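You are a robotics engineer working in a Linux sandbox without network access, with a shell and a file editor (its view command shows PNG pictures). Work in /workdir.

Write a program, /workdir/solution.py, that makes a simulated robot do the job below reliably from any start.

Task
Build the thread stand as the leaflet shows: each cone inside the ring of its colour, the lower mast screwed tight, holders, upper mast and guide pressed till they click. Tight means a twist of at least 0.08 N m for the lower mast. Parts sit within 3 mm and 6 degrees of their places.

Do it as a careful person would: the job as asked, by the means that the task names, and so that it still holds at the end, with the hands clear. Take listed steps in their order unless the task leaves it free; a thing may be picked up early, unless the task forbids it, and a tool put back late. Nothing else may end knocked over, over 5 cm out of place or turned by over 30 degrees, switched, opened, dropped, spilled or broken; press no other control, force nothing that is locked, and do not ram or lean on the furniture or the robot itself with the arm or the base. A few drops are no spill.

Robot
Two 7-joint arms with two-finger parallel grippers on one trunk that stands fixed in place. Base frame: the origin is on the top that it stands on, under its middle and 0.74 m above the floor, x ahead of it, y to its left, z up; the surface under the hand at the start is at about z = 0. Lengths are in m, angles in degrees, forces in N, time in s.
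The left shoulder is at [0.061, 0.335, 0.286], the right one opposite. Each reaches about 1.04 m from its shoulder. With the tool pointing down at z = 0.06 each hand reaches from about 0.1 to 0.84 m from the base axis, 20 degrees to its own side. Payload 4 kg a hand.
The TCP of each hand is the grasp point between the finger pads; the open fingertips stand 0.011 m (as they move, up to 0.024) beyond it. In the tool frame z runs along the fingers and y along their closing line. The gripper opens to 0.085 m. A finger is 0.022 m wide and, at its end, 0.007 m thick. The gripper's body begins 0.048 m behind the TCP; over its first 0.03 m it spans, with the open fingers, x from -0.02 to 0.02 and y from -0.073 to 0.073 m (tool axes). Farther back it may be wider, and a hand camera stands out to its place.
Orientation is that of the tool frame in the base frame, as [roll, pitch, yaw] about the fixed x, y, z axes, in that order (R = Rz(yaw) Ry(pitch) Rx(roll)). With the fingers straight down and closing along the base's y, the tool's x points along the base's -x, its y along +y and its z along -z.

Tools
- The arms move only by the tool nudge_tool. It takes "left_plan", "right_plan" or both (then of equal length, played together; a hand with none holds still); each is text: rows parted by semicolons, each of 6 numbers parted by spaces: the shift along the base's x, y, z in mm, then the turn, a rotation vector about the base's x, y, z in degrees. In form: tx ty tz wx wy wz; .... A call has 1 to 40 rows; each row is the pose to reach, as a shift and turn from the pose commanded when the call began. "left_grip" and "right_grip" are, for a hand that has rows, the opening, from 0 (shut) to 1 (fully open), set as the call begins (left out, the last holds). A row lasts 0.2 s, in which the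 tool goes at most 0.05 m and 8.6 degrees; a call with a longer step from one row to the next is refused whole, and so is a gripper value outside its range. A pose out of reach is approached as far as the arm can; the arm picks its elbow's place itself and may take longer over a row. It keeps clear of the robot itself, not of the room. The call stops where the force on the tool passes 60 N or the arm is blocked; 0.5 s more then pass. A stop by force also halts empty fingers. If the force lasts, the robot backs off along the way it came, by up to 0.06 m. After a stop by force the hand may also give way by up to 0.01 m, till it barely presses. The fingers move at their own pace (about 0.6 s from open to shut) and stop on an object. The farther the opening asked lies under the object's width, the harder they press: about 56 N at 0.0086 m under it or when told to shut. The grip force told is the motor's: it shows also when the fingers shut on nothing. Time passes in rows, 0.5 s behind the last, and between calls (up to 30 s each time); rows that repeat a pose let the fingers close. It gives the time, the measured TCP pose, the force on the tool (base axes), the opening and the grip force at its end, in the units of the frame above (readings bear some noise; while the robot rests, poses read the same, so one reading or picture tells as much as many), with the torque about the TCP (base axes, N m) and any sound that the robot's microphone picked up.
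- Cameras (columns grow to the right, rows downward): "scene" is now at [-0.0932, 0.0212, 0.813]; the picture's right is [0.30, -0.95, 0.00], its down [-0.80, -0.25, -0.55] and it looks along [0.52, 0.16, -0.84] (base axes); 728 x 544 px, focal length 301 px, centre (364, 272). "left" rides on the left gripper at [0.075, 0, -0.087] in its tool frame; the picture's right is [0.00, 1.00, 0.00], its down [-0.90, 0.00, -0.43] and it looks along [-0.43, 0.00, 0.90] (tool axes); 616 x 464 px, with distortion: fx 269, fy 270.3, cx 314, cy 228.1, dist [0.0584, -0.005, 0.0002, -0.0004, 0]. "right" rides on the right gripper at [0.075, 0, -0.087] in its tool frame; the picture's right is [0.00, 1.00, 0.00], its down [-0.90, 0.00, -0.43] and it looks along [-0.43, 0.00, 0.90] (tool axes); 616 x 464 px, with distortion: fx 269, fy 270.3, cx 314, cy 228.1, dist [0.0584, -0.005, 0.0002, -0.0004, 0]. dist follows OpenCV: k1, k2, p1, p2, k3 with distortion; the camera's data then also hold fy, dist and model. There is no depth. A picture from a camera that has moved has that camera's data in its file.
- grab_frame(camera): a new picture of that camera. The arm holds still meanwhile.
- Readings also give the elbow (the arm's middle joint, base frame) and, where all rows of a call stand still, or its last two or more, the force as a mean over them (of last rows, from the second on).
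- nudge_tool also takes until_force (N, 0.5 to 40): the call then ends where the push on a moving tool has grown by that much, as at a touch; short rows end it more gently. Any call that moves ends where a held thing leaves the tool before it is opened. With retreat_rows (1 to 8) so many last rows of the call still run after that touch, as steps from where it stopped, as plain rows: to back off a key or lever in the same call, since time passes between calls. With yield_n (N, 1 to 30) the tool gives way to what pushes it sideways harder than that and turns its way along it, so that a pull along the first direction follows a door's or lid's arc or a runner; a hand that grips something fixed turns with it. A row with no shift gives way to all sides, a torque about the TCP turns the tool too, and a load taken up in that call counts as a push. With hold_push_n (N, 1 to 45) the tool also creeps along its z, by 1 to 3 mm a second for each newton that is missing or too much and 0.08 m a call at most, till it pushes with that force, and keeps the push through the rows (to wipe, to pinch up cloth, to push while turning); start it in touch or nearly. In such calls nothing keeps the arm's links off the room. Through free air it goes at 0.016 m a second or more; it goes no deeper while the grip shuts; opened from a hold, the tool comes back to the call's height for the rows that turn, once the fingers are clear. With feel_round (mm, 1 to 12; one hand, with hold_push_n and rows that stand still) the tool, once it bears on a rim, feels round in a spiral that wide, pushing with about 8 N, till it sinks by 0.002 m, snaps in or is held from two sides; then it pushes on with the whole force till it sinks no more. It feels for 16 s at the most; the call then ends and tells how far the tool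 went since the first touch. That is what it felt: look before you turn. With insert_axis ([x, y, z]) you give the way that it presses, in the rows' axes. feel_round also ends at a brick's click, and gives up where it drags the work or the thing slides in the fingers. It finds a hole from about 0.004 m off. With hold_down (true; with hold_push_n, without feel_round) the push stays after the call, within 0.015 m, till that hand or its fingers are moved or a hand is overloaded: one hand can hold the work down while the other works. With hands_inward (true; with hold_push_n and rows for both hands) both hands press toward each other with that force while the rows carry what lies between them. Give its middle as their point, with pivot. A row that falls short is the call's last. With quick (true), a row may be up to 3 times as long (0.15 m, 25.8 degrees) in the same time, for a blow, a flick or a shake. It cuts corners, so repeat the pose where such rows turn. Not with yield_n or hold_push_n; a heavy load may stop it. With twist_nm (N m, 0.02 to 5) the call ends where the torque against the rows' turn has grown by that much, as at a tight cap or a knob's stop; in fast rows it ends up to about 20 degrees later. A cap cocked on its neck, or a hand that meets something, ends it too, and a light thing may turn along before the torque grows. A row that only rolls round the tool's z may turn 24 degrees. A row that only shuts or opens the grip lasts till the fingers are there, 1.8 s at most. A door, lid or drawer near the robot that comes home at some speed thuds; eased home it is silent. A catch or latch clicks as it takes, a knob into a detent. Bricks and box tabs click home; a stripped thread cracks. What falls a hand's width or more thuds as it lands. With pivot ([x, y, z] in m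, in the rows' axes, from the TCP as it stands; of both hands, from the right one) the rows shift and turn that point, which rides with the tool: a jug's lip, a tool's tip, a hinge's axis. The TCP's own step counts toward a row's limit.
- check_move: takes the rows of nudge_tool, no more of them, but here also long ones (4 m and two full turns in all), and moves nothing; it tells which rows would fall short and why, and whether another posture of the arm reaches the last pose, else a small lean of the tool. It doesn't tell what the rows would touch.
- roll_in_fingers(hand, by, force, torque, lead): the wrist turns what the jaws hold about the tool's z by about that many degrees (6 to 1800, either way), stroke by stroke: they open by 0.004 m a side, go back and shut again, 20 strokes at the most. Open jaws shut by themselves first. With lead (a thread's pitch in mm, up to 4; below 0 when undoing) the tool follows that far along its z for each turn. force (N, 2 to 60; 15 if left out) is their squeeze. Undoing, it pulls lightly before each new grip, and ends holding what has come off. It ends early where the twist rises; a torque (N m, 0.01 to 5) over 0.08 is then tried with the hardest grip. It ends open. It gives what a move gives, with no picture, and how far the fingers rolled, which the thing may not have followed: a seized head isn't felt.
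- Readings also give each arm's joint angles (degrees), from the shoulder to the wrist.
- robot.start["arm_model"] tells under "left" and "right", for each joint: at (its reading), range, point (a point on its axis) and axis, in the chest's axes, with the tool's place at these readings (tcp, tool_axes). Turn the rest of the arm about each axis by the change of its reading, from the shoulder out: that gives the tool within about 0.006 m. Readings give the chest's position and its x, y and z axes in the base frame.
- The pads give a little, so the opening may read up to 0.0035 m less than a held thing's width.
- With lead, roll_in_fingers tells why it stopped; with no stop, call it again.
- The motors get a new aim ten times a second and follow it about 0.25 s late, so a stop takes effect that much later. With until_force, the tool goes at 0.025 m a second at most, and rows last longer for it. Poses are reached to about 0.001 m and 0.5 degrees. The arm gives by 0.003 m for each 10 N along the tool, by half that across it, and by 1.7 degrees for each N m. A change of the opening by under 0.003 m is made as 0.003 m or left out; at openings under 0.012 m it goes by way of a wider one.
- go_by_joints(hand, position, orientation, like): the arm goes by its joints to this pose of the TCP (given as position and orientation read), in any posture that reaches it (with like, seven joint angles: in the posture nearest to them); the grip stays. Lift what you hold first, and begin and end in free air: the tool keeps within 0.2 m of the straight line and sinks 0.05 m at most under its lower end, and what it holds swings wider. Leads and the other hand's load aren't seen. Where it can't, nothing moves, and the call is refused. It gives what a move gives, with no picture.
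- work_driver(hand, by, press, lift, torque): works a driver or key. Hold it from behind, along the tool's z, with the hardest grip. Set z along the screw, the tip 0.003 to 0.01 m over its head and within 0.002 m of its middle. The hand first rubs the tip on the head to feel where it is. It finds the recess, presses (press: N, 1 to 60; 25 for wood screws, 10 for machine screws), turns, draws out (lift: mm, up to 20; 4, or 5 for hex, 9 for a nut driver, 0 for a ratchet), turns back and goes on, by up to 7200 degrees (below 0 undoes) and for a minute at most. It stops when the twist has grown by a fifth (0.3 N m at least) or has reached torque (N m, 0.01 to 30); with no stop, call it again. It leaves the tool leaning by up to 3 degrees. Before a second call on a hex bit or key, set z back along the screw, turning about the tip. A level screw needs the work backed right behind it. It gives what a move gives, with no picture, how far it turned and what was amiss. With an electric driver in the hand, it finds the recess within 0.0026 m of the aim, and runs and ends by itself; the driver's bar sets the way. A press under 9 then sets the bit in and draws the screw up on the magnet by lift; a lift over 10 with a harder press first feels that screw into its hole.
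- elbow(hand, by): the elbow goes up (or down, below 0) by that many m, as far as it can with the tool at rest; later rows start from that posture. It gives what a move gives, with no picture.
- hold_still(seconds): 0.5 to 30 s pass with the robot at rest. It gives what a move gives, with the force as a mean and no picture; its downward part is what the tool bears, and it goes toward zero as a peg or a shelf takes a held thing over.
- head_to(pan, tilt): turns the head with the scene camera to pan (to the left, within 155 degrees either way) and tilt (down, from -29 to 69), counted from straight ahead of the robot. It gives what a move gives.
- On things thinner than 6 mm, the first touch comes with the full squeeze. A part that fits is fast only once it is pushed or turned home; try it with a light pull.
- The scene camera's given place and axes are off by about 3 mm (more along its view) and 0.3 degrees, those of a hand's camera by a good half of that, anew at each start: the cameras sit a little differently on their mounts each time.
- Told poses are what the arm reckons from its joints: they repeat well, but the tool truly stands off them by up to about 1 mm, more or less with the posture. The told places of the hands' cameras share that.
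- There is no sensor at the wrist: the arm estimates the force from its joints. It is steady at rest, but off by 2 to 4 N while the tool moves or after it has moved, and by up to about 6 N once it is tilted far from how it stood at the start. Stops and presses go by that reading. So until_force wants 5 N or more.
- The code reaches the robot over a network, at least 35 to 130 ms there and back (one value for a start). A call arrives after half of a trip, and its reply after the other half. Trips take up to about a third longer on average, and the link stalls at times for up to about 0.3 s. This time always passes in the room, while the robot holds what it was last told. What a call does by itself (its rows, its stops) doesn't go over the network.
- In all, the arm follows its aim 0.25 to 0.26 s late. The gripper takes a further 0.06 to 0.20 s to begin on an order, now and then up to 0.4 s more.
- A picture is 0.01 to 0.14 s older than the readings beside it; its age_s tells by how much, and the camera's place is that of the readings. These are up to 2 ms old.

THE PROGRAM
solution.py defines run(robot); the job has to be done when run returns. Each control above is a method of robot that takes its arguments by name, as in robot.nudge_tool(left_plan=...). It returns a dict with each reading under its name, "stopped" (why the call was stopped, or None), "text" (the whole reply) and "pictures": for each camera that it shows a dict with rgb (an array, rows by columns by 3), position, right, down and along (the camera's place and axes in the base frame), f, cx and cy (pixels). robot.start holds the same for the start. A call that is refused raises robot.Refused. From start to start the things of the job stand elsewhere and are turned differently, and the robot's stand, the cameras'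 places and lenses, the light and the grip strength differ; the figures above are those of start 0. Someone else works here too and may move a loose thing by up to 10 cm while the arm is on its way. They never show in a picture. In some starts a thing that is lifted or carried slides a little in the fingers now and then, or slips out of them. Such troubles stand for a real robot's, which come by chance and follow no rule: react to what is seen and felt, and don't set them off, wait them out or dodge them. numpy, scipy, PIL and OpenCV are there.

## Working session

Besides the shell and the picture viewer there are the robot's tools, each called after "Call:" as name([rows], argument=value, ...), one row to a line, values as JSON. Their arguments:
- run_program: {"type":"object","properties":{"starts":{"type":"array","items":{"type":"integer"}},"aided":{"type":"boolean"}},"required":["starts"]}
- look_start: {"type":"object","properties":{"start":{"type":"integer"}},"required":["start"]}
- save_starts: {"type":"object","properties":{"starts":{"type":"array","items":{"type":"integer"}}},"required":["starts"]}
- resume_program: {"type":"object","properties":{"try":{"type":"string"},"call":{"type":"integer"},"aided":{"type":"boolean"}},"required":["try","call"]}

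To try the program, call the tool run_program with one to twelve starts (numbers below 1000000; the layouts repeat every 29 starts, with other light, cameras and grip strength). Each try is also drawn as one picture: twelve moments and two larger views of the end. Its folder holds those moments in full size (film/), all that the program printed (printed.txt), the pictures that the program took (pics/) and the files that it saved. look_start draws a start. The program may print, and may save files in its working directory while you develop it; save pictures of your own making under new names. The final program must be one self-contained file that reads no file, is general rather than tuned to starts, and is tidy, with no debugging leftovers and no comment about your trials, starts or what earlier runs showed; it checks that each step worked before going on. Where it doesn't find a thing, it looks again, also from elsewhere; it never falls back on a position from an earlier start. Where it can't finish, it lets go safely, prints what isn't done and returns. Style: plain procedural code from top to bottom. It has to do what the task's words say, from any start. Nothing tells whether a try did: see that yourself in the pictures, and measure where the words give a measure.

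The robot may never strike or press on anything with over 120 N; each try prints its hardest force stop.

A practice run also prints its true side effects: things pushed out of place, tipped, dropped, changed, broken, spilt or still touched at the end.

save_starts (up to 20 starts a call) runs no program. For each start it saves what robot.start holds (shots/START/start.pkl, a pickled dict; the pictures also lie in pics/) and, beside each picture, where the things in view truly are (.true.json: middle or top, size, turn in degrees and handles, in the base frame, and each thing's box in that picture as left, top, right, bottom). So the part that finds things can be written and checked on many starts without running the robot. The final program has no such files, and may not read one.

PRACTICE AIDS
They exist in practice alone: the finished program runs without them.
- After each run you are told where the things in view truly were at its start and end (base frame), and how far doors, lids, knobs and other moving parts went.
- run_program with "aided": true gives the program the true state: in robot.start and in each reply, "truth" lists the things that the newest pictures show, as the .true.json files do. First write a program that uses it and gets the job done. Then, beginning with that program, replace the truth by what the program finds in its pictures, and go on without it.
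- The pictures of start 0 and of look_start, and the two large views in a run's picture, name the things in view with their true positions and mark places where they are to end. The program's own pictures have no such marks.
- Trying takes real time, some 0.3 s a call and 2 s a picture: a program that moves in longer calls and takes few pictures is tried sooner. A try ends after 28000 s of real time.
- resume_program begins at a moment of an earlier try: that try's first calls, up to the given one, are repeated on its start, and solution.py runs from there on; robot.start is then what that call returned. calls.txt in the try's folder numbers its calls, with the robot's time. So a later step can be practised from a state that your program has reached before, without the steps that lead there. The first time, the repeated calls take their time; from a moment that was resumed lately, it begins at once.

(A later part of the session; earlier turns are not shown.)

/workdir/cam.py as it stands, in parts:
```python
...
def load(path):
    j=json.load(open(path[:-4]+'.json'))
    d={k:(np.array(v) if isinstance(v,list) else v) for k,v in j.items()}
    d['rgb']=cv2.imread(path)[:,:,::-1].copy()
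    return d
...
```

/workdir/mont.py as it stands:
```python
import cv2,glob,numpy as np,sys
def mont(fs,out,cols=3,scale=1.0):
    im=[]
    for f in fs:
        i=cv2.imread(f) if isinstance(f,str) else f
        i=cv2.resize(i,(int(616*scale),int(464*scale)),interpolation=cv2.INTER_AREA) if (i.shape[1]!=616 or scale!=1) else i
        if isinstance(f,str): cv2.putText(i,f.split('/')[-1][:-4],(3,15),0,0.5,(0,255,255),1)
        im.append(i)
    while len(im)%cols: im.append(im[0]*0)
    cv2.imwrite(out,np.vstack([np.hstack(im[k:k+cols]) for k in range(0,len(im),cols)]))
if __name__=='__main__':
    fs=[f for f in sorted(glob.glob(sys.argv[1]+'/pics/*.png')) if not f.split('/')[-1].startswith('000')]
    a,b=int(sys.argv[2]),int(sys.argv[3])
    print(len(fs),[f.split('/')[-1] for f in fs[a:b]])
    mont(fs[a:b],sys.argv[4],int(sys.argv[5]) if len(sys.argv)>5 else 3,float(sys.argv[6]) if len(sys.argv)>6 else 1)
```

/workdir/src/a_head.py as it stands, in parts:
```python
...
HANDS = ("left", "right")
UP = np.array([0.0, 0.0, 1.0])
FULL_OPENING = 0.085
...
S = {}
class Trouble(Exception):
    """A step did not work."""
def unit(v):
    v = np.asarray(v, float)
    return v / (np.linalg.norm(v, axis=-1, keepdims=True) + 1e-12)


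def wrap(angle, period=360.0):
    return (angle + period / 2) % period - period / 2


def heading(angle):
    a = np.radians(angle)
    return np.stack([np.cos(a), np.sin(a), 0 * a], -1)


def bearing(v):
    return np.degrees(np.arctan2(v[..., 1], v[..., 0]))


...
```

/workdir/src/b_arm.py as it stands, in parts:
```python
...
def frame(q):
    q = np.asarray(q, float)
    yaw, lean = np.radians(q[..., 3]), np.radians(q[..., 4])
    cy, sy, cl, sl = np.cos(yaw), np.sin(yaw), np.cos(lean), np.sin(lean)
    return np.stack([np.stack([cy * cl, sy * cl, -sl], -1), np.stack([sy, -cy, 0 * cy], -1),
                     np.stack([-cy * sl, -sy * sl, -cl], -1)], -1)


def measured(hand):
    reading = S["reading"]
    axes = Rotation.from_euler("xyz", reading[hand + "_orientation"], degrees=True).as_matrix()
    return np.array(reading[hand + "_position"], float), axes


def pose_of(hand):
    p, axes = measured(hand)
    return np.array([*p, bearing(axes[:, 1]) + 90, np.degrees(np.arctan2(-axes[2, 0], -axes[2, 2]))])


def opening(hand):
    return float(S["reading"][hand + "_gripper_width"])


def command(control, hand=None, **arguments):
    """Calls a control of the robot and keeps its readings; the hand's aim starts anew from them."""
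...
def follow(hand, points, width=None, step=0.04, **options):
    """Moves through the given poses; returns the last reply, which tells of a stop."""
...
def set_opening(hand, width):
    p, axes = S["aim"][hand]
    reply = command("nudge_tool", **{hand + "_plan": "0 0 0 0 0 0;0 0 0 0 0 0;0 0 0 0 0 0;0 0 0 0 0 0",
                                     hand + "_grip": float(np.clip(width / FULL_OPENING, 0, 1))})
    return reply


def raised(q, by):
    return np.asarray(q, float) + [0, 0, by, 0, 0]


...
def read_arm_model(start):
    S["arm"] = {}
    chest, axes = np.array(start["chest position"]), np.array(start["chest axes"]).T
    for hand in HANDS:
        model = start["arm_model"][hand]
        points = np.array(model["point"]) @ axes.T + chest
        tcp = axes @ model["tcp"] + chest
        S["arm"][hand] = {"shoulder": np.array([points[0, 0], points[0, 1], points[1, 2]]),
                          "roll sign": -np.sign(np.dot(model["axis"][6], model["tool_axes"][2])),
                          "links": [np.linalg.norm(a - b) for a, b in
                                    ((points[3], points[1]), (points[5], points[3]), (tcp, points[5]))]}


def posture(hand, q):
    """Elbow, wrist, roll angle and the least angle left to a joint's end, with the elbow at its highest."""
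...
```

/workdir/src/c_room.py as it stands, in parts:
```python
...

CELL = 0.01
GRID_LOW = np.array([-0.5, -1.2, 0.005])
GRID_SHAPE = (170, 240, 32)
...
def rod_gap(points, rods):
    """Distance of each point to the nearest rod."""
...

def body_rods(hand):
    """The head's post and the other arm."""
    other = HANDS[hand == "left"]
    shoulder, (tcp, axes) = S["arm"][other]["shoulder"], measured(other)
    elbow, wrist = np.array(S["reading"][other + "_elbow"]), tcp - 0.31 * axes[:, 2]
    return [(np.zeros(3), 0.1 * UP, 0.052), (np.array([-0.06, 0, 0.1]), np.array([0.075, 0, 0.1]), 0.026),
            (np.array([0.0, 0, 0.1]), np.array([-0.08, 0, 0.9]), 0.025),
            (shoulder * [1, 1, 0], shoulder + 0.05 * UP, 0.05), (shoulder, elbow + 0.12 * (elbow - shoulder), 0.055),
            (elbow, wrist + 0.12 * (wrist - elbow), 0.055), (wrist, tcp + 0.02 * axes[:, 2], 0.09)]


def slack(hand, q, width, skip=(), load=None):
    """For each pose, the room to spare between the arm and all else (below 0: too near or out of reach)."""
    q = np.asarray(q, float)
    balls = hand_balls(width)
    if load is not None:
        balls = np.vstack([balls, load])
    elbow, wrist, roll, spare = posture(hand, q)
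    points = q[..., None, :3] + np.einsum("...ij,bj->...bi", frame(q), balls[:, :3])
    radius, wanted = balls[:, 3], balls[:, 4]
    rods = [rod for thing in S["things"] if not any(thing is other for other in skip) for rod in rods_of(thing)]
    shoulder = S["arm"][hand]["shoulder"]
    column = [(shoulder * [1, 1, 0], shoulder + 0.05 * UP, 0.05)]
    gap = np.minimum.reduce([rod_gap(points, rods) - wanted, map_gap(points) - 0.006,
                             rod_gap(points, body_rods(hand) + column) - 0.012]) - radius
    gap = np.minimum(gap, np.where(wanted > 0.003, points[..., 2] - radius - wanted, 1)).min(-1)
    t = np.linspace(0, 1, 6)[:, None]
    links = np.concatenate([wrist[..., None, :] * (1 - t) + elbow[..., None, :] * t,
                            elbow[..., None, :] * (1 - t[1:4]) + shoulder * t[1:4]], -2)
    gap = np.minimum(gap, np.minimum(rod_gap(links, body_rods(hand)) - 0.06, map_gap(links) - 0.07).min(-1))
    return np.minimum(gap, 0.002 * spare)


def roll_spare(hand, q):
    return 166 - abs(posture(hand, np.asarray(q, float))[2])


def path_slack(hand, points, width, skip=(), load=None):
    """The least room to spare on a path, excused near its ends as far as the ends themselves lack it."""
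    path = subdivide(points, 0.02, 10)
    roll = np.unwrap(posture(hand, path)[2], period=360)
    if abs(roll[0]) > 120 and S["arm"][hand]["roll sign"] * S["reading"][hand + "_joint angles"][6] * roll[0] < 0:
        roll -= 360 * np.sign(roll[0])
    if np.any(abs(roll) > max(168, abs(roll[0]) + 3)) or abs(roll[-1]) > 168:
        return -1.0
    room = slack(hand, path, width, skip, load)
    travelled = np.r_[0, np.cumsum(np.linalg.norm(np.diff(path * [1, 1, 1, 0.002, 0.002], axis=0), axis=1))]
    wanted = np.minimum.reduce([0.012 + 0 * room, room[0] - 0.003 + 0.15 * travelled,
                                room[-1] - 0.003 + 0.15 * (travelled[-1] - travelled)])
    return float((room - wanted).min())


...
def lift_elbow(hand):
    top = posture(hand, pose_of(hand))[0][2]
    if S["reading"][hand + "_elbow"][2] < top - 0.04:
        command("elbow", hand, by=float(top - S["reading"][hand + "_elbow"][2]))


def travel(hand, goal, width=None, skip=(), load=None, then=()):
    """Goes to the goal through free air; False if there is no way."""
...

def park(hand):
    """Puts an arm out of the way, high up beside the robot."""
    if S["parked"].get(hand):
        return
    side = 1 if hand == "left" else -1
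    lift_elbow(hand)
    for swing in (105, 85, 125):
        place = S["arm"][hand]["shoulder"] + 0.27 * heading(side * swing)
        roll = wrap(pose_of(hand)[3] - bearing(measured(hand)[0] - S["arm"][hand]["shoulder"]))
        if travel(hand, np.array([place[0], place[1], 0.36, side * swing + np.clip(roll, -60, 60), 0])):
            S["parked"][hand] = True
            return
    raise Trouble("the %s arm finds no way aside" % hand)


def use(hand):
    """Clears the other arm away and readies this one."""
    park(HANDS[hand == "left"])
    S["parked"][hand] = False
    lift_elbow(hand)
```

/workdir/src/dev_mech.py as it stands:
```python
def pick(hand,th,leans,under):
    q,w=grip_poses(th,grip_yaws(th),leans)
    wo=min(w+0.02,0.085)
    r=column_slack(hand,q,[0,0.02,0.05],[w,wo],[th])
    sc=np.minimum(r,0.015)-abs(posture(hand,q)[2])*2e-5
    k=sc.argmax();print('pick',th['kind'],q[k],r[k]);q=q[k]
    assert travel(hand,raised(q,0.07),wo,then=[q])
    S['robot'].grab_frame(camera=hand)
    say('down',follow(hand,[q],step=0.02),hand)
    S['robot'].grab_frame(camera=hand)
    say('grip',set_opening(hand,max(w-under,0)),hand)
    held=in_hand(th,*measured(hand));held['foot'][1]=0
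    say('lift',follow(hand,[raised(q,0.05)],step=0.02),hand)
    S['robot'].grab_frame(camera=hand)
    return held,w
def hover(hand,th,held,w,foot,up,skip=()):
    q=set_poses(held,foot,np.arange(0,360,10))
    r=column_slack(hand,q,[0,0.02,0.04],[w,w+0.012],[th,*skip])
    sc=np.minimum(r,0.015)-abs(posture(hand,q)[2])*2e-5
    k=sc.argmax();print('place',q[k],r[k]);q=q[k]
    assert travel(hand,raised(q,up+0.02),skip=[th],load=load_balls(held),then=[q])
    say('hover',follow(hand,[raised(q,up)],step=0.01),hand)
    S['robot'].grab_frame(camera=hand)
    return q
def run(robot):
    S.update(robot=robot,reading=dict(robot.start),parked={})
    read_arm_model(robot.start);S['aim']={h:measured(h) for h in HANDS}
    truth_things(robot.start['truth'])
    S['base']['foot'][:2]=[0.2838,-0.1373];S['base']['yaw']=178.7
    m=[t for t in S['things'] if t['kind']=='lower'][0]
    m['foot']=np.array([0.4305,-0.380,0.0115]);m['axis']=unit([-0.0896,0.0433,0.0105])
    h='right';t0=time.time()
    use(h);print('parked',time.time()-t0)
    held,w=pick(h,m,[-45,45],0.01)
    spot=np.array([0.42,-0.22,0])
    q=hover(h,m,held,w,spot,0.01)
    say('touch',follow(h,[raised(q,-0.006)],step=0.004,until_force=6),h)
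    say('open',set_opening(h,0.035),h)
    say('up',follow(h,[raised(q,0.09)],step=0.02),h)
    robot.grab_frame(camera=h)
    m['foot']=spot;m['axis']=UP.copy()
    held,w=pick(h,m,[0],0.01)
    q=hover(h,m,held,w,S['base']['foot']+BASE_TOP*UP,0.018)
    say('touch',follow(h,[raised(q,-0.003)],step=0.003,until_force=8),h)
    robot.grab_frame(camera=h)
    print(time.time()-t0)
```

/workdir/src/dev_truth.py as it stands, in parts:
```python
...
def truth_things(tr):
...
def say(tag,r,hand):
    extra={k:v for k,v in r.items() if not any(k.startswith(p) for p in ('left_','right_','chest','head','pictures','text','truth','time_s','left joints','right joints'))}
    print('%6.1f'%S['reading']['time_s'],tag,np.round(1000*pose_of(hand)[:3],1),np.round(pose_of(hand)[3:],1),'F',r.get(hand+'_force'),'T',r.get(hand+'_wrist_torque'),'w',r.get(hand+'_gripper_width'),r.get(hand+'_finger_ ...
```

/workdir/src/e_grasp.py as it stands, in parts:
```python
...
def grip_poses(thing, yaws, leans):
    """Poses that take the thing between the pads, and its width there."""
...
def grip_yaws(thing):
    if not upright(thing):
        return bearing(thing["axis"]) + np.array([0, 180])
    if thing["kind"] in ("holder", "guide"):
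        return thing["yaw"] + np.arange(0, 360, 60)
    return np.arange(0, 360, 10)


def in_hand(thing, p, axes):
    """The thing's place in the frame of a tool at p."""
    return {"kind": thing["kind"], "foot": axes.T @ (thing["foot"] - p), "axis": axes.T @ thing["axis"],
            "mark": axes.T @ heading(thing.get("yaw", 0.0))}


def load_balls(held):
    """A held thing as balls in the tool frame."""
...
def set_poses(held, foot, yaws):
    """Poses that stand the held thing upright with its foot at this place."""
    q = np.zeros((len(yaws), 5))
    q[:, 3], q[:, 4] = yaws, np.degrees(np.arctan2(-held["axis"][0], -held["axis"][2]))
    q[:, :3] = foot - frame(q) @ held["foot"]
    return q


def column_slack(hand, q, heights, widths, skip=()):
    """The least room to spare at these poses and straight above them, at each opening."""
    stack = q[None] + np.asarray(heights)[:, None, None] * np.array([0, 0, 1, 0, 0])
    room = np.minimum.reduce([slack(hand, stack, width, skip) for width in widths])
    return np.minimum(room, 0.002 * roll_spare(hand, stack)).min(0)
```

```bash
cd /workdir; python3 - <<'E'
s=open('src/dev_mech.py').read()
s=s.replace('''    sc=np.minimum(r,0.015)-abs(posture(hand,q)[2])*2e-5
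    k=sc.argmax();print('pick',th['kind'],q[k],r[k]);q=q[k]''','''    r=np.where([abs(set_poses(in_hand(th,a[:3],frame(a)),0*UP,[0])[0,4])<62 for a in q],r,-1)
    sc=np.minimum(r,0.015)-abs(posture(hand,q)[2])*2e-5
    k=sc.argmax();print('pick',th['kind'],q[k],r[k]);q=q[k];assert r[k]>-0.002''')
s=s.replace("print('place',q[k],r[k]);q=q[k]","print('place',q[k],r[k]);q=q[k];assert r[k]>-0.002")
s=s.replace("pick(h,m,[-45,45],0.01)","pick(h,m,[-55,-45,-35,35,45,55],0.01)")
open('src/dev_mech.py','w').write(s)
E
cat src/a_head.py src/b_arm.py src/c_room.py src/e_grasp.py src/dev_truth.py src/dev_mech.py > solution.py
python3 - <<'E'
import pickle,json
exec(open('solution.py').read())
d=pickle.load(open('shots/3/start.pkl','rb'));S['reading']=d;read_arm_model(d)
truth_things(json.load(open('shots/3/pics/000_scene.true.json'))['things'])
m=[t for t in S['things'] if t['kind']=='lower'][0]
m['foot']=np.array([0.4305,-0.380,0.0115]);m['axis']=unit([-0.0896,0.0433,0.0105])
d['left_position']=[0,0.6,0.36];d['left_elbow']=[0.06,0.33,0.7]
np.set_printoptions(precision=3,suppress=True)
for h in HANDS[1:]:
    q,w=grip_poses(m,grip_yaws(m),[-55,-45,-35,35,45,55]);r=column_slack(h,q,[0,0.02,0.05],[w,w+.02],[m])
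    for a,b in zip(q,r): print(a,round(b,4),set_poses(in_hand(m,a[:3],frame(a)),0*UP,[0])[0,4],posture(h,a)[2:])
E
```

```text
[  0.392  -0.362   0.025 154.207 -55.   ] -0.0525 -138.97685233216393 (np.float64(172.96481496435808), np.float64(22.03064801318378))
[  0.379  -0.355   0.025 334.207 -55.   ] -0.1999 28.97685233216393 (np.float64(118.3608811398994), np.float64(-79.12177918667146))
[  0.392  -0.361   0.027 154.207 -45.   ] -0.0584 -128.9768523321639 (np.float64(172.76296297549436), np.float64(34.03893869495876))
[  0.38   -0.355   0.027 334.207 -45.   ] -0.1742 38.97685233216392 (np.float64(138.11260438000815), np.float64(-82.0937455978086))
[  0.391  -0.361   0.028 154.207 -35.   ] -0.061 -118.97685233216393 (np.float64(172.16741937993766), np.float64(46.49529006212289))
[  0.38   -0.356   0.028 334.207 -35.   ] -0.1261 48.97685233216393 (np.float64(156.81232288671094), np.float64(-63.04808101347214))
[  0.38   -0.356   0.028 154.207  35.   ] -0.1261 -48.97685233216392 (np.float64(-23.187677113289052), np.float64(-63.04808101347214))
[  0.391  -0.361   0.028 334.207  35.   ] -0.061 118.97685233216393 (np.float64(-7.8325806200623385), np.float64(46.49529006212289))
[  0.38   -0.355   0.027 154.207  45.   ] -0.1742 -38.97685233216392 (np.float64(-41.887395619991864), np.float64(-82.0937455978086))
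[  0.392  -0.361   0.027 334.207  45.   ] -0.0584 128.9768523321639 (np.float64(-7.237037024505649), np.float64(34.03893869495876))
[  0.379  -0.355   0.025 154.207  55.   ] -0.1999 -28.97685233216393 (np.float64(-61.63911886010063), np.float64(-79.12177918667146))
[  0.392  -0.362   0.025 334.207  55.   ] -0.0525 138.97685233216393 (np.float64(-7.0351850356419146), np.float64(22.03064801318378))
```

```bash
cd /workdir; python3 - <<'E'
s=open('src/dev_mech.py').read()
s=s.replace("def pick(hand,th,leans,under):","def pick(hand,th,leans,under,lim=62):").replace("[0,4])<62","[0,4])<lim")
s=s.replace("    held,w=pick(h,m,[-55,-45,-35,35,45,55],0.01)\n",'''    held,w=pick(h,m,[-20,-10,0,10,20],0.01,200)
    q=pose_of(h);q[2]-=0.05
    yaw=q[3]+wrap(90-bearing(m['axis']));q2=np.array([0.44,-0.10,q[2]-0.0055,yaw,q[4]])
    if abs(posture(h,q2)[2])>150: print('roll',posture(h,q2))
    assert travel(h,raised(q2,0.03),skip=[m],load=load_balls(held))
    say('touch',follow(h,[raised(q2,-0.004)],step=0.004,until_force=6),h)
    p,ax=measured(h)
    say('open',set_opening(h,0.035),h)
    say('up',follow(h,[raised(q2,0.09)],step=0.02),h)
    robot.grab_frame(camera=h)
    m['foot']=p+ax@held['foot'];m['foot'][2]=0.0115;a=ax@held['axis'];m['axis']=unit(heading(bearing(a))-0.045*UP)
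    print(m)
    held,w=pick(h,m,[-55,-45,-35,35,45,55],0.01)
''')
s=s.replace("spot=np.array([0.42,-0.22,0])","spot=np.array([0.43,-0.03,0])")
open('src/dev_mech.py','w').write(s)
E
cat src/a_head.py src/b_arm.py src/c_room.py src/e_grasp.py src/dev_truth.py src/dev_mech.py > solution.py
```

```text
(no output)
```

Call:
run_program(starts=[3], aided=true)

```text
start 3: the program crashed; ended at 32 s after 17 calls; force stops 0; side effects: none; picture: runs/008_start3/film.png
truly, at the start (base frame, m): thread stand base middle [0.283, -0.137, 0.034], turned -91.0 degrees; cone cup middle [0.319, 0.129, 0.006], turned -60.0 degrees; red thread cone middle [0.361, -0.461, 0.05], turned 55.0 degrees; cone cup middle [0.133, 0.045, 0.006], turned -134.0 degrees; blue thread cone middle [0.453, -0.479, 0.05], turned 29.0 degrees; cone cup middle [0.341, 0.023, 0.006], turned -104.0 degrees; yellow thread cone middle [0.159, -0.365, 0.05], turned -85.0 degrees; cone holder middle [0.235, 0.143, 0.02], turned -155.0 degrees; cone holder middle [0.146, 0.189, 0.02], turned 107.0 degrees; cone holder middle [0.407, 0.211, 0.02], turned -49.0 degrees; lower mast middle [0.385, -0.358, 0.016], turned -102.0 degrees; upper mast middle [0.336, -0.346, 0.055], turned -80.0 degrees; thread guide middle [0.357, 0.342, 0.011], turned 70.0 degrees; music box leaflet middle [0.586, 0.215, 0.133], turned 90.0 degrees; thread stand leaflet middle [0.615, -0.232, 0.133], turned -90.0 degrees; peg block middle [0.332, -0.318, 0.011], turned -80.0 degrees
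truly, at the end (base frame, m): thread stand base middle [0.283, -0.137, 0.034], turned -91.0 degrees; cone cup middle [0.319, 0.129, 0.006], turned -60.0 degrees; red thread cone middle [0.361, -0.461, 0.05], turned 55.0 degrees; cone cup middle [0.133, 0.045, 0.006], turned -134.0 degrees; blue thread cone middle [0.453, -0.479, 0.05], turned 29.0 degrees; cone cup middle [0.341, 0.023, 0.006], turned -104.0 degrees; yellow thread cone middle [0.159, -0.365, 0.05], turned -85.0 degrees; cone holder middle [0.235, 0.143, 0.02], turned -155.0 degrees; cone holder middle [0.146, 0.189, 0.02], turned 107.0 degrees; cone holder middle [0.407, 0.211, 0.02], turned -49.0 degrees; lower mast middle [0.439, -0.097, 0.01], turned 172.0 degrees; upper mast middle [0.336, -0.346, 0.055], turned -80.0 degrees; thread guide middle [0.357, 0.342, 0.011], turned 70.0 degrees; thread stand leaflet middle [0.615, -0.232, 0.133], turned -90.0 degrees; peg block middle [0.332, -0.318, 0.011], turned -80.0 degrees; music box leaflet middle [0.586, 0.215, 0.133], turned 90.0 degrees
parked 6.756468057632446
pick lower [ 3.87744692e-01 -3.59338116e-01  2.94381481e-02  3.34207429e+02
  1.00000000e+01] 0.009727764009247965
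  17.4 down [ 387.5 -359.    29.2] [-25.8  10.1] F [0.3, -0.6, 0.2] T [0.13, -0.06, 0.05] w 0.0353 0.0 {'stopped': None}
  19.2 grip [ 387.9 -359.1   29.2] [-25.8  10.2] F [0.4, -0.6, 0.1] T [0.12, 0.0, 0.0] w 0.0149 48.3 {'stopped': None}
  20.3 lift [ 387.5 -359.2   79.8] [-25.8  10. ] F [-1.1, -0.1, -0.9] T [0.09, -0.22, -0.24] w 0.0149 48.1 {'stopped': None}
  29.2 touch [ 440.1 -100.5   27.8] [269.9   9.9] F [-1.1, -1.1, -0.9] T [0.19, -0.06, -0.13] w 0.0144 48.0 {'stopped': "stopped in row 9 (right hand): the force on the tool changed by as much as was asked; the commanded pose now lies on the row's line, as far along as the tool got", 'stopped in row 9 (right hand)': "the force on the tool changed by as much as was asked; the commanded pose now lies on the row's line, as far along as the tool got"}
  30.8 open [ 440.1 -100.5   27.8] [269.9   9.9] F [-0.9, -1.1, -0.3] T [0.19, -0.03, -0.11] w 0.0353 0.1 {'stopped': None}
  32.4 up [ 439.5 -100.   114.6] [269.9  10. ] F [-0.8, -0.7, -1.5] T [0.2, -0.12, -0.27] w 0.0353 0.1 {'stopped': None}
{'kind': 'lower', 'foot': array([ 0.4400485 , -0.14804193,  0.0115    ]), 'axis': array([ 0.00186936,  0.99898729, -0.04495451]), 'yaw': -102.0}
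pick lower [ 4.40153225e-01 -9.20769873e-02  2.79110872e-02  8.98927853e+01
  3.50000000e+01] -0.022621419252387524
Traceback (most recent call last):
  File "solution.py", line 568, in run
    held,w=pick(h,m,[-55,-45,-35,35,45,55],0.01)
           ~~~~^^^^^^^^^^^^^^^^^^^^^^^^^^^^^^^^^
  File "solution.py", line 528, in pick
    k=sc.argmax();print('pick',th['kind'],q[k],r[k]);q=q[k];assert r[k]>-0.002
                                                                   ^^^^^^^^^^^
AssertionError
```

```bash
cd /workdir; cat > src/f_survey.py <<'E'

# ---------------------------------------------------------------- looking about

CAMERA_AT = np.array([0.075, 0.0, -0.087])
CAMERA_VIEW = unit([-0.21, 0.0, 0.98])


def view_poses(hand, point, heights, facing=None):
    """Poses that have the point in the middle of the camera's free view, the best first."""
    yaw, lean, height = (a.ravel() for a in np.meshgrid(np.arange(0.0, 360, 15), [-32.0, -22, -12, -2, 8, 18, 28], heights))
    q = np.column_stack([0 * yaw, 0 * yaw, height, yaw, lean])
    camera, sight = frame(q) @ CAMERA_AT, frame(q) @ CAMERA_VIEW
    q[:, :2] = (point - camera + sight * ((height + camera[:, 2] - point[2]) / sight[:, 2])[:, None])[:, :2]
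    cost = abs(lean + 12) / 20 + abs(posture(hand, q)[2]) / 150 + 10 * (height - heights[0])
    if facing is not None:
        cost += abs(wrap(yaw - facing, 180)) / 40
    good = np.minimum(slack(hand, q, FULL_OPENING), 0.002 * roll_spare(hand, q)) > 0.012
    order = [k for k in np.argsort(cost) if good[k]]
    return q[order], cost[order]


def look_over(points, facings, heights):
    """Takes a picture over each point, with the hand that stands best for it."""
    plans = {hand: [] for hand in HANDS}
    for point, facing in zip(points, facings):
        options = {hand: view_poses(hand, point, heights, facing) for hand in HANDS}
        options = {hand: option for hand, option in options.items() if len(option[0])}
        if options:
            hand = min(options, key=lambda h: options[h][1][0] + 0.5 * np.linalg.norm(point - S["arm"][h]["shoulder"]))
            plans[hand].append(options[hand][0])
    views = []
    for hand in sorted(HANDS, key=lambda h: S["parked"].get(h, False)):
        side = 1 if hand == "left" else -1
        for poses in sorted(plans[hand], key=lambda q: -side * bearing(q[0, :3] - S["arm"][hand]["shoulder"])):
            use(hand)
            if any(travel(hand, q, FULL_OPENING) for q in poses[:12:3]):
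                views.append(snap(hand))
    return views

E
python3 - <<'E'
s=open('src/c_room.py').read()
s=s.replace('''def body_rods(hand):
    """The head's post and the other arm."""
    other = HANDS[hand == "left"]
    shoulder, (tcp, axes) = S["arm"][other]["shoulder"], measured(other)
    elbow, wrist = np.array(S["reading"][other + "_elbow"]), tcp - 0.31 * axes[:, 2]
''','''def parking_pose(hand, swing=105):
    swing *= 1 if hand == "left" else -1
    place = S["arm"][hand]["shoulder"] + 0.27 * heading(swing)
    return np.array([place[0], place[1], 0.36, swing, 0])


def body_rods(hand, as_is):
    """The head's post and the other arm: as it stands, or as it will stand when parked."""
    other = HANDS[hand == "left"]
    shoulder, (tcp, axes) = S["arm"][other]["shoulder"], measured(other)
    elbow = np.array(S["reading"][other + "_elbow"])
    if not as_is:
        q = parking_pose(other)
        tcp, axes, elbow = q[:3], frame(q), posture(other, q)[0]
    wrist = tcp - 0.31 * axes[:, 2]
''')
s=s.replace("def slack(hand, q, width, skip=(), load=None):","def slack(hand, q, width, skip=(), load=None, as_is=False):")
s=s.replace('''    column = [(shoulder * [1, 1, 0], shoulder + 0.05 * UP, 0.05)]
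''','''    body, column = body_rods(hand, as_is), [(shoulder * [1, 1, 0], shoulder + 0.05 * UP, 0.05)]
''').replace("body_rods(hand) + column","body + column").replace("rod_gap(links, body_rods(hand))","rod_gap(links, body)")
s=s.replace("room = slack(hand, path, width, skip, load)","room = slack(hand, path, width, skip, load, as_is=True)")
a=s.index('    side = 1 if hand == "left" else -1\n    lift_elbow(hand)');b=s.index('            S["parked"][hand] = True')
s=s[:a]+'''    roll = np.clip(S["arm"][hand]["roll sign"] * S["reading"][hand + "_joint angles"][6], -45, 45)
    for swing in (105, 85, 125):
        if travel(hand, parking_pose(hand, swing) + [0, 0, 0, roll, 0]):
'''+s[b:]
open('src/c_room.py','w').write(s)
E
cat > src/dev_survey.py <<'E'
import json
def snap(c):
    r=S['robot'].grab_frame(camera=c);print('snap',c,np.round(pose_of(c),3) if c!='scene' else '',S['reading'].get(c+'_joint angles'),round(S['reading']['time_s']))
    S['log'].append(r['truth'])
def run(robot):
    S.update(robot=robot,reading=dict(robot.start),parked={},things=[],log=[robot.start['truth']])
    read_arm_model(robot.start);S['aim']={h:measured(h) for h in HANDS}
    occ=np.zeros(GRID_SHAPE,bool);occ[:,:,:27]=True
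    S['room']=ndimage.distance_transform_edt(~occ)*CELL-CELL/2-ndimage.distance_transform_edt(occ)*CELL
    c=np.array([t for t in robot.start['truth'] if t['name']=='thread stand base'][0]['centre'])*[1,1,0]
    t0=time.time()
    park('left');park('right');snap('scene')
    ang=bearing(c)+np.arange(30,390,60)
    look_over([c]+[c+0.33*heading(a) for a in ang],[bearing(c)]+list(ang),[0.33,0.37])
    json.dump(S['log'],open('truth.json','w'));print('real',time.time()-t0)
E
cat src/a_head.py src/b_arm.py src/c_room.py src/e_grasp.py src/f_survey.py src/dev_truth.py src/dev_survey.py > solution.py
```

```text
(no output)
```

Call:
run_program(starts=[0,24], aided=true)

```text
start 0: the program ran to its end; ended at 51 s after 30 calls; force stops 0; side effects: none; picture: runs/009_start0/film.png
truly, at the start (base frame, m): thread stand base middle [0.4, 0.131, 0.034], turned 178.0 degrees; cone cup middle [0.612, 0.243, 0.006], turned 69.0 degrees; red thread cone middle [0.137, 0.186, 0.05], turned 144.0 degrees; cone cup middle [0.599, 0.153, 0.006], turned -80.0 degrees; blue thread cone middle [0.348, 0.303, 0.05], turned -130.0 degrees; cone cup middle [0.748, 0.144, 0.006], turned -45.0 degrees; yellow thread cone middle [0.26, 0.336, 0.05], turned 157.0 degrees; cone holder middle [0.714, 0.223, 0.02], turned -85.0 degrees; cone holder middle [0.764, 0.042, 0.02], turned 10.0 degrees; cone holder middle [0.62, 0.044, 0.02], turned -20.0 degrees; lower mast middle [0.482, -0.018, 0.01], turned 29.0 degrees; upper mast middle [0.172, 0.019, 0.055], turned 180.0 degrees; thread guide middle [0.882, 0.107, 0.011], turned 108.0 degrees; thread stand leaflet middle [0.32, -0.15, 0.133], turned 178.0 degrees; peg block middle [0.2, 0.019, 0.011],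 turned 180.0 degrees; new comb middle [0.405, -0.324, 0.016], turned 0.0 degrees
truly, at the end (base frame, m): thread stand base middle [0.4, 0.131, 0.034], turned 178.0 degrees; cone cup middle [0.612, 0.243, 0.006], turned 69.0 degrees; red thread cone middle [0.137, 0.186, 0.05], turned 144.0 degrees; cone cup middle [0.599, 0.153, 0.006], turned -80.0 degrees; blue thread cone middle [0.348, 0.303, 0.05], turned -130.0 degrees; cone cup middle [0.748, 0.144, 0.006], turned -45.0 degrees; yellow thread cone middle [0.26, 0.336, 0.05], turned 157.0 degrees; cone holder middle [0.714, 0.223, 0.02], turned -85.0 degrees; cone holder middle [0.764, 0.042, 0.02], turned 10.0 degrees; cone holder middle [0.62, 0.044, 0.02], turned -20.0 degrees; lower mast middle [0.482, -0.018, 0.01], turned 29.0 degrees; upper mast middle [0.172, 0.019, 0.055], turned 180.0 degrees; thread guide middle [0.882, 0.107, 0.011], turned 108.0 degrees; peg block middle [0.2, 0.019, 0.011], turned 180.0 degrees
snap scene  None 12
snap left [  0.311   0.393   0.329 104.92  -11.7  ] [-25.9, -5.0, -22.6, 107.9, 9.7, 79.4, -103.5] 18
snap left [  0.581   0.338   0.33   45.021 -12.   ] [-15.1, 26.5, -32.2, 73.3, 24.6, 78.3, -62.6] 21
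snap left [  0.67    0.076   0.33  -15.28  -11.7  ] [10.8, 47.5, -41.9, 38.9, 34.2, 89.4, -20.5] 24
snap left [  0.488  -0.13    0.33  -74.9   -12.   ] [24.3, 46.8, -57.2, 48.3, 36.1, 87.4, 11.0] 26
snap left [ 2.19000e-01 -7.70000e-02  3.30000e-01  2.24721e+02 -1.20000e+01] [33.5, 18.4, -37.3, 85.5, 0.1, 74.8, 66.4] 32
snap right [  0.347   0.117   0.33   14.921 -12.   ] [60.7, 24.4, -2.4, 72.3, 10.1, 75.4, -49.8] 46
snap right [ 1.2900e-01  1.8500e-01  3.3000e-01  1.6502e+02 -1.1700e+01] [54.3, 34.2, -41.6, 64.2, 10.6, 85.8, 74.5] 51
real 43.68976402282715

start 24: the program ran to its end; ended at 51 s after 30 calls; force stops 0; side effects: none; picture: runs/009_start24/film.png
truly, at the start (base frame, m): thread stand base middle [0.3, 0.45, 0.034], turned -90.0 degrees; cone cup middle [0.088, 0.485, 0.006], turned -98.0 degrees; red thread cone middle [0.274, 0.234, 0.05], turned 98.0 degrees; cone cup middle [0.326, 0.637, 0.006], turned 104.0 degrees; blue thread cone middle [0.1, 0.219, 0.05], turned -28.0 degrees; cone cup middle [0.415, 0.638, 0.006], turned -8.0 degrees; yellow thread cone middle [0.171, 0.09, 0.05], turned -74.0 degrees; cone holder middle [0.177, 0.656, 0.02], turned -174.0 degrees; cone holder middle [0.364, 0.752, 0.02], turned -74.0 degrees; cone holder middle [0.328, 0.849, 0.02], turned 123.0 degrees; lower mast middle [0.404, 0.209, 0.01], turned 131.0 degrees; upper mast middle [0.343, 0.194, 0.055], turned -92.0 degrees; thread guide middle [0.172, 0.886, 0.011], turned 55.0 degrees; main shaft middle [0.628, -0.02, 0.06], turned 90.0 degrees; peg block middle [0.344, 0.222, 0.011], turned -92.0 degrees; upper rotor middle [0.565, -0.125, 0.007], turned 90.0 degrees
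truly, at the end (base frame, m): thread stand base middle [0.3, 0.45, 0.034], turned -90.0 degrees; cone cup middle [0.088, 0.485, 0.006], turned -98.0 degrees; red thread cone middle [0.274, 0.234, 0.05], turned 98.0 degrees; cone cup middle [0.326, 0.637, 0.006], turned 104.0 degrees; blue thread cone middle [0.1, 0.219, 0.05], turned -28.0 degrees; cone cup middle [0.415, 0.638, 0.006], turned -8.0 degrees; yellow thread cone middle [0.171, 0.09, 0.05], turned -74.0 degrees; cone holder middle [0.177, 0.656, 0.02], turned -174.0 degrees; cone holder middle [0.364, 0.752, 0.02], turned -74.0 degrees; cone holder middle [0.328, 0.849, 0.02], turned 123.0 degrees; lower mast middle [0.404, 0.209, 0.01], turned 131.0 degrees; upper mast middle [0.343, 0.194, 0.055], turned -92.0 degrees; thread guide middle [0.172, 0.886, 0.011], turned 55.0 degrees; peg block middle [0.344, 0.222, 0.011], turned -92.0 degrees; small yellow t-shirt middle [0.176, -0.19, 0.034], its own corners (two of the hem, then the upper outer ends) [[0.08, -0.225, 0.007], [0.17, -0.231, 0.003], [0.245, -0.261, 0.002], [0.143, -0.095, 0.002]], the middle of its top edge [0.277, -0.153, 0.01], 23% lying open; thread stand leaflet middle [0.545, 0.327, 0.133], turned -91.0 degrees
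snap scene  None 10
snap left [ 7.20000e-02  6.06000e-01  3.31000e-01  1.49879e+02 -1.20000e+01] [-72.5, -7.5, 2.1, 110.2, 12.3, 74.4, -78.4] 12
snap left [  0.321   0.725   0.33   90.079 -12.   ] [-61.8, 16.1, -13.3, 84.9, 12.2, 70.5, -44.0] 16
snap left [  0.548   0.569   0.33   30.062 -11.9  ] [-43.6, 26.6, -30.1, 72.6, 16.5, 72.8, -15.9] 19
snap left [  0.273   0.402   0.33   60.1   -12.   ] [-51.2, -20.9, -27.7, 116.8, -2.7, 72.1, -35.3] 22
snap left [  0.528   0.294   0.33  -30.059 -11.9  ] [-30.6, 19.2, -43.5, 85.8, 9.9, 68.9, 17.4] 26
snap left [-6.20000e-02  2.65000e-01  3.70000e-01  2.10044e+02  8.10000e+00] [-4.2, 18.9, -160.9, 109.6, 5.3, 96.5, -7.9] 35
snap right [ 2.7800e-01  6.7000e-02  3.3000e-01  9.0079e+01 -1.1900e+01] [49.3, 12.7, -9.3, 89.2, -4.4, 68.0, 33.2] 51
real 46.1427059173584
```

```bash
cd /workdir; ls runs; ls runs/*24
```

```text
002_start1
004_start3
005_start3
006_start3
007_start3
008_start3
009_start0
009_start24
calls.txt
film
film.png
pics
printed.txt
solution.py
truth.json
```

```bash
cd /workdir; python3 mont.py runs/009_start24 0 9 tmp/a.jpg 4 0.85;python3 mont.py runs/009_start0 0 9 tmp/b.jpg 4 0.85; python3 -c "
import cv2,numpy as np
cv2.imwrite('tmp/a.jpg',np.vstack([cv2.imread('tmp/a.jpg'),cv2.imread('tmp/b.jpg')]))"
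```

```text
8 ['006_scene.png', '009_left.png', '013_left.png', '016_left.png', '020_left.png', '023_left.png', '028_left.png', '036_right.png']
8 ['006_scene.png', '011_left.png', '014_left.png', '018_left.png', '021_left.png', '026_left.png', '033_right.png', '036_right.png']
```

View /workdir/tmp/a.jpg

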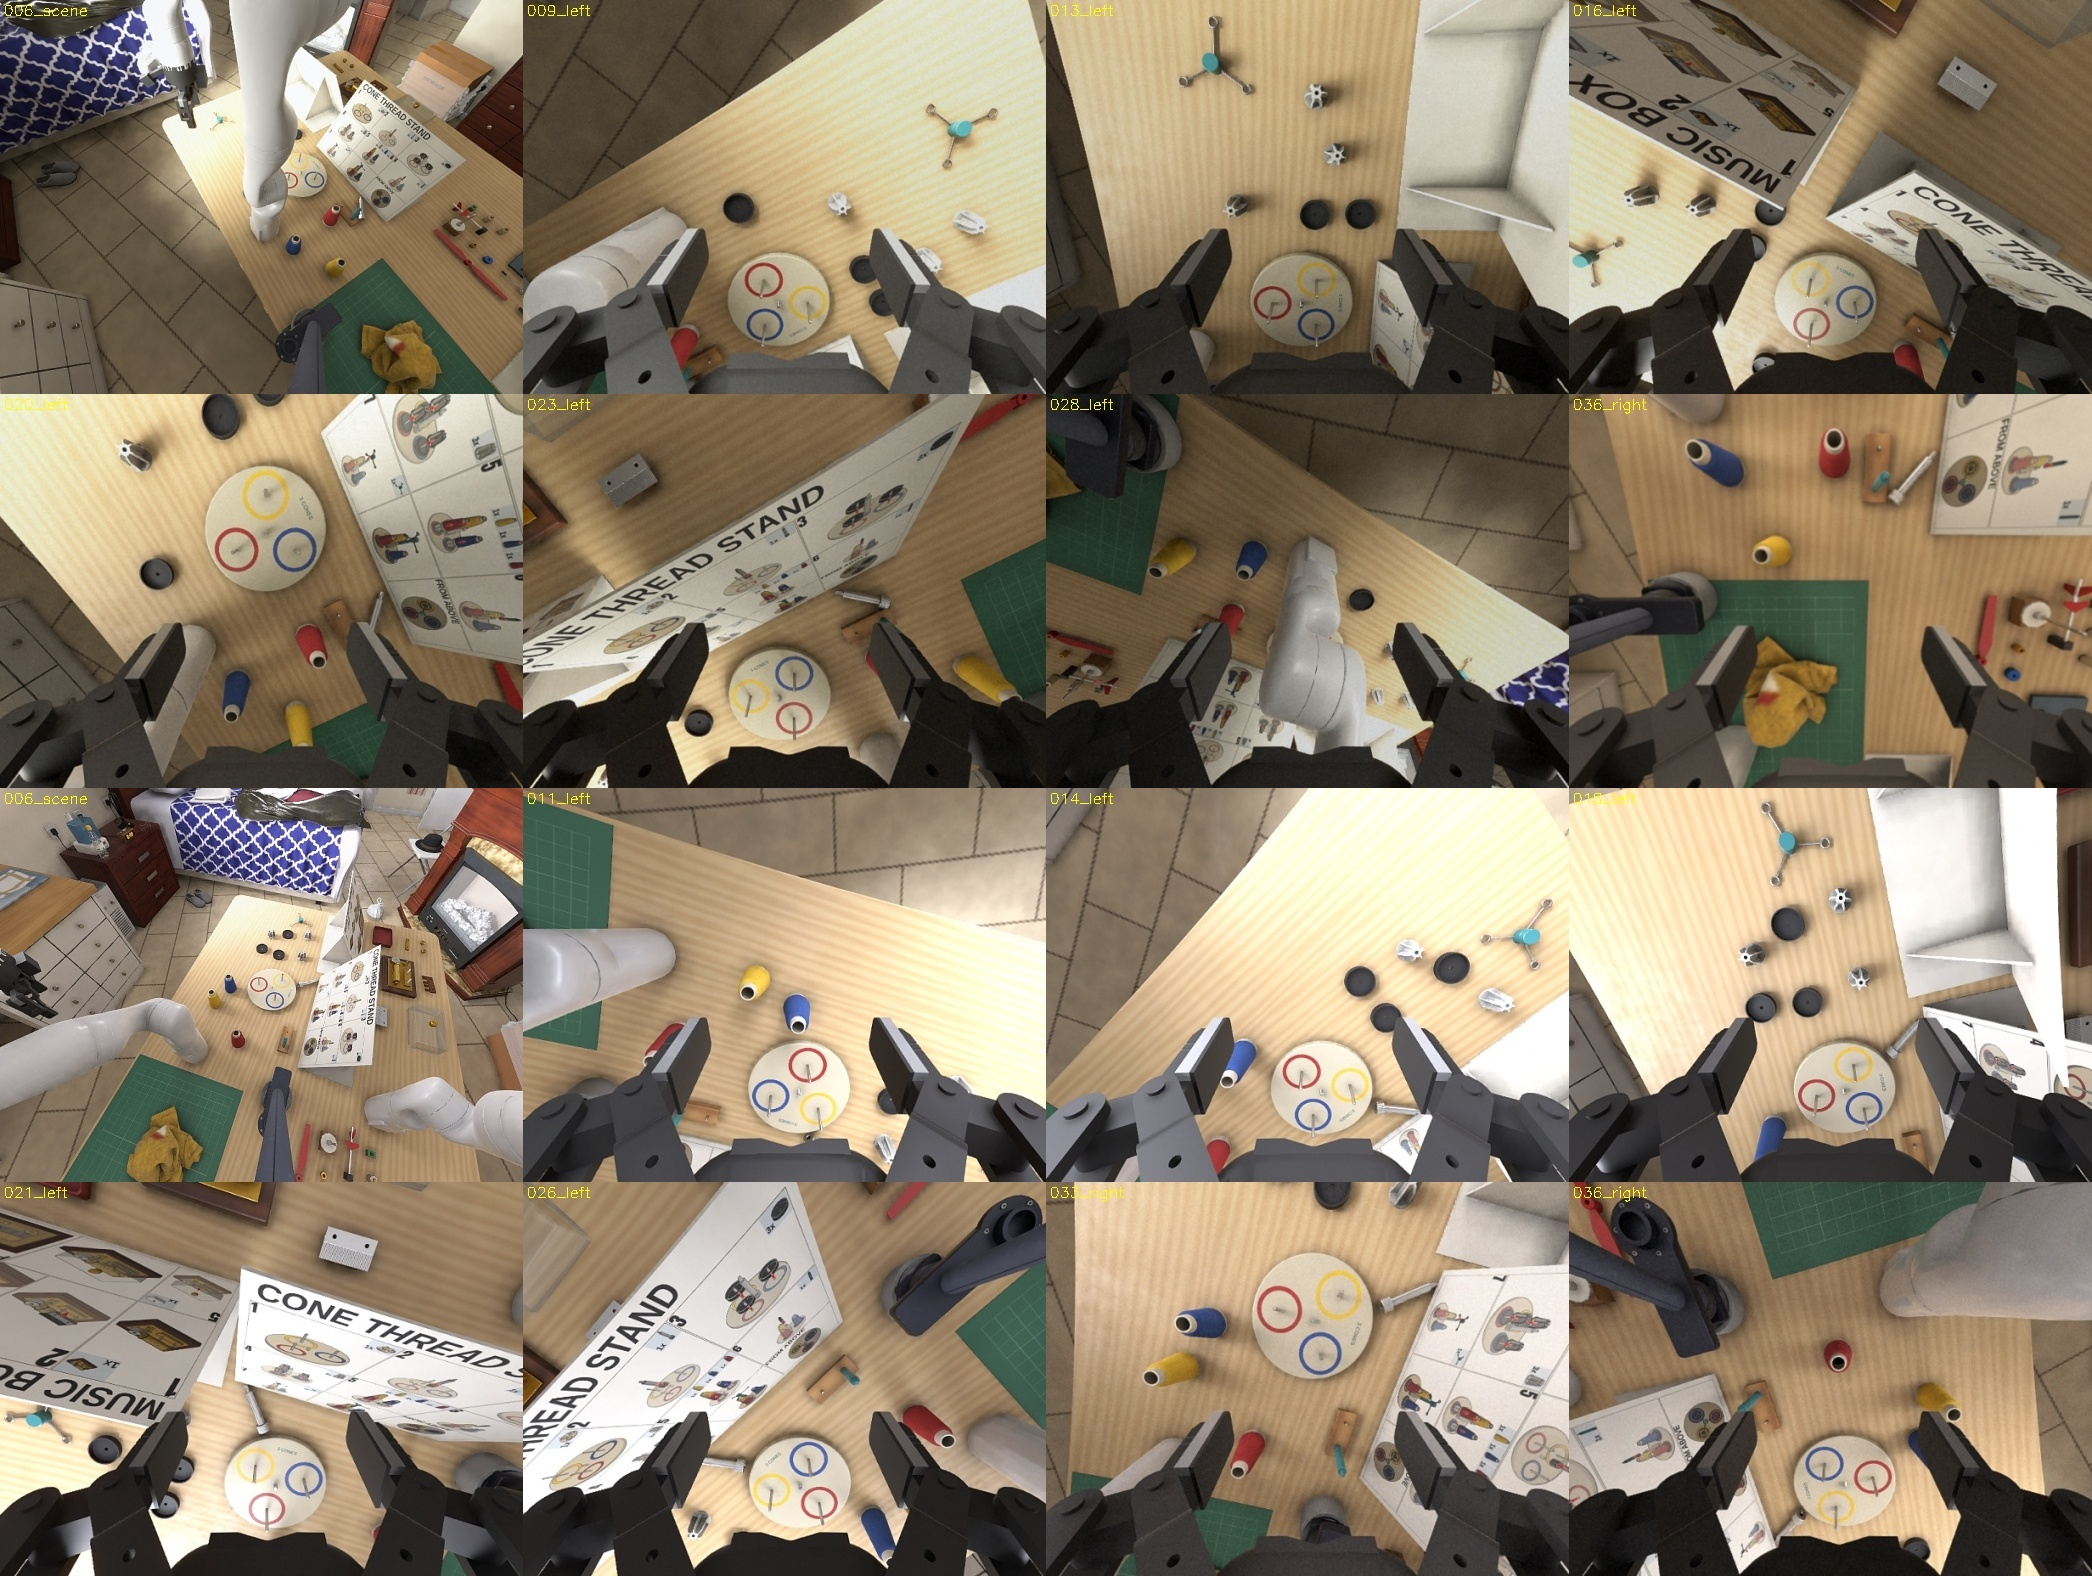

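```bash
cd /workdir; python3 - <<'E'
s=open('src/b_arm.py').read()
s=s.replace('''                          "roll sign":''','''                          "swing sign": np.sign(model["axis"][0][2]),
                          "roll sign":''')
open('src/b_arm.py','w').write(s)
s=open('src/c_room.py').read()
a=s.index('def parking_pose');b=s.index('def body_rods')
s=s[:a]+'''def high_pose(hand, swing, reach=0.3):
    place = S["arm"][hand]["shoulder"] + reach * heading(swing)
    return np.array([place[0], place[1], HIGH, swing, 0])


def parking_pose(hand):
    return high_pose(hand, 110 if hand == "left" else -110, 0.27)


'''+s[b:]
s=s.replace("CELL = 0.01\n","HIGH = 0.36\nCELL = 0.01\n")
a=s.index('def park(hand)')
s=s[:a]+'''def swing_to(hand, goal):
    """Rises over everything, then goes by the joints into the plain posture with the elbow up."""
    arm, here = S["arm"][hand], pose_of(hand)
    if here[2] < HIGH - 0.015:
        out = here[:3] - arm["shoulder"]
        lifted = [np.r_[high_pose(hand, bearing(out) + aside, np.clip(np.hypot(*out[:2]), 0.27, far))[:3], here[3] + aside, 0]
                  for aside in (0, 20, -20, 45, -45) for far in (0.55, 0.42)]
        if not any(slack(hand, q, opening(hand), as_is=True) > 0 and travel(hand, q) for q in lifted):
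            raise Trouble("the %s hand finds no way up" % hand)
    like = [arm["swing sign"] * bearing(goal[:3] - arm["shoulder"]), -5, 0, 105, 0, 80, 0]
    try:
        reply = command("go_by_joints", hand, position=list(map(float, goal[:3])), like=list(map(float, like)),
                        orientation=list(map(float, Rotation.from_matrix(frame(goal)).as_euler("xyz", degrees=True))))
    except S["robot"].Refused:
        if not travel(hand, goal):
            raise Trouble("the %s arm finds no way round" % hand)
    else:
        if reply["stopped"]:
            raise Trouble("the %s arm was stopped on its way: %s" % (hand, reply["stopped"]))


def park(hand):
    """Puts an arm out of the way, high up beside the robot."""
    if not S["parked"][hand]:
        swing_to(hand, parking_pose(hand))
        S["parked"][hand] = True


def use(hand, toward):
    """Clears the other arm away and readies this one for work at a point."""
    park(HANDS[hand == "left"])
    joints = S["reading"][hand + "_joint angles"]
    if S["parked"][hand] or abs(joints[2]) > 100 or abs(joints[0]) > 160:
        S["parked"][hand] = False
        swing = bearing(toward - S["arm"][hand]["shoulder"])
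        limits = (-55, 120) if hand == "left" else (-120, 55)
        swing_to(hand, high_pose(hand, np.clip(swing, *limits)))
    lift_elbow(hand)

'''
open('src/c_room.py','w').write(s)
s=open('src/f_survey.py').read()
s=s.replace("use(hand)","use(hand, poses[0, :3])").replace('S["parked"].get(h, False)','S["parked"][h]')
open('src/f_survey.py','w').write(s)
s=open('src/dev_survey.py').read()
s=s.replace("parked={}","parked={h:False for h in HANDS}").replace(";print('snap',c,np.round(pose_of(c),3) if c!='scene' else '',S['reading'].get(c+'_joint angles'),round(S['reading']['time_s']))",";S['jl'].append((c[0],S['reading'].get(c+'_joint angles',[0]*7)[2],round(S['reading']['time_s'])))").replace("things=[],","things=[],jl=[],").replace("print('real',time.time()-t0)","print('real',time.time()-t0,S['jl'])")
open('src/dev_survey.py','w').write(s)
E
cat src/a_head.py src/b_arm.py src/c_room.py src/e_grasp.py src/f_survey.py src/dev_truth.py src/dev_survey.py > solution.py
```

```text
(no output)
```

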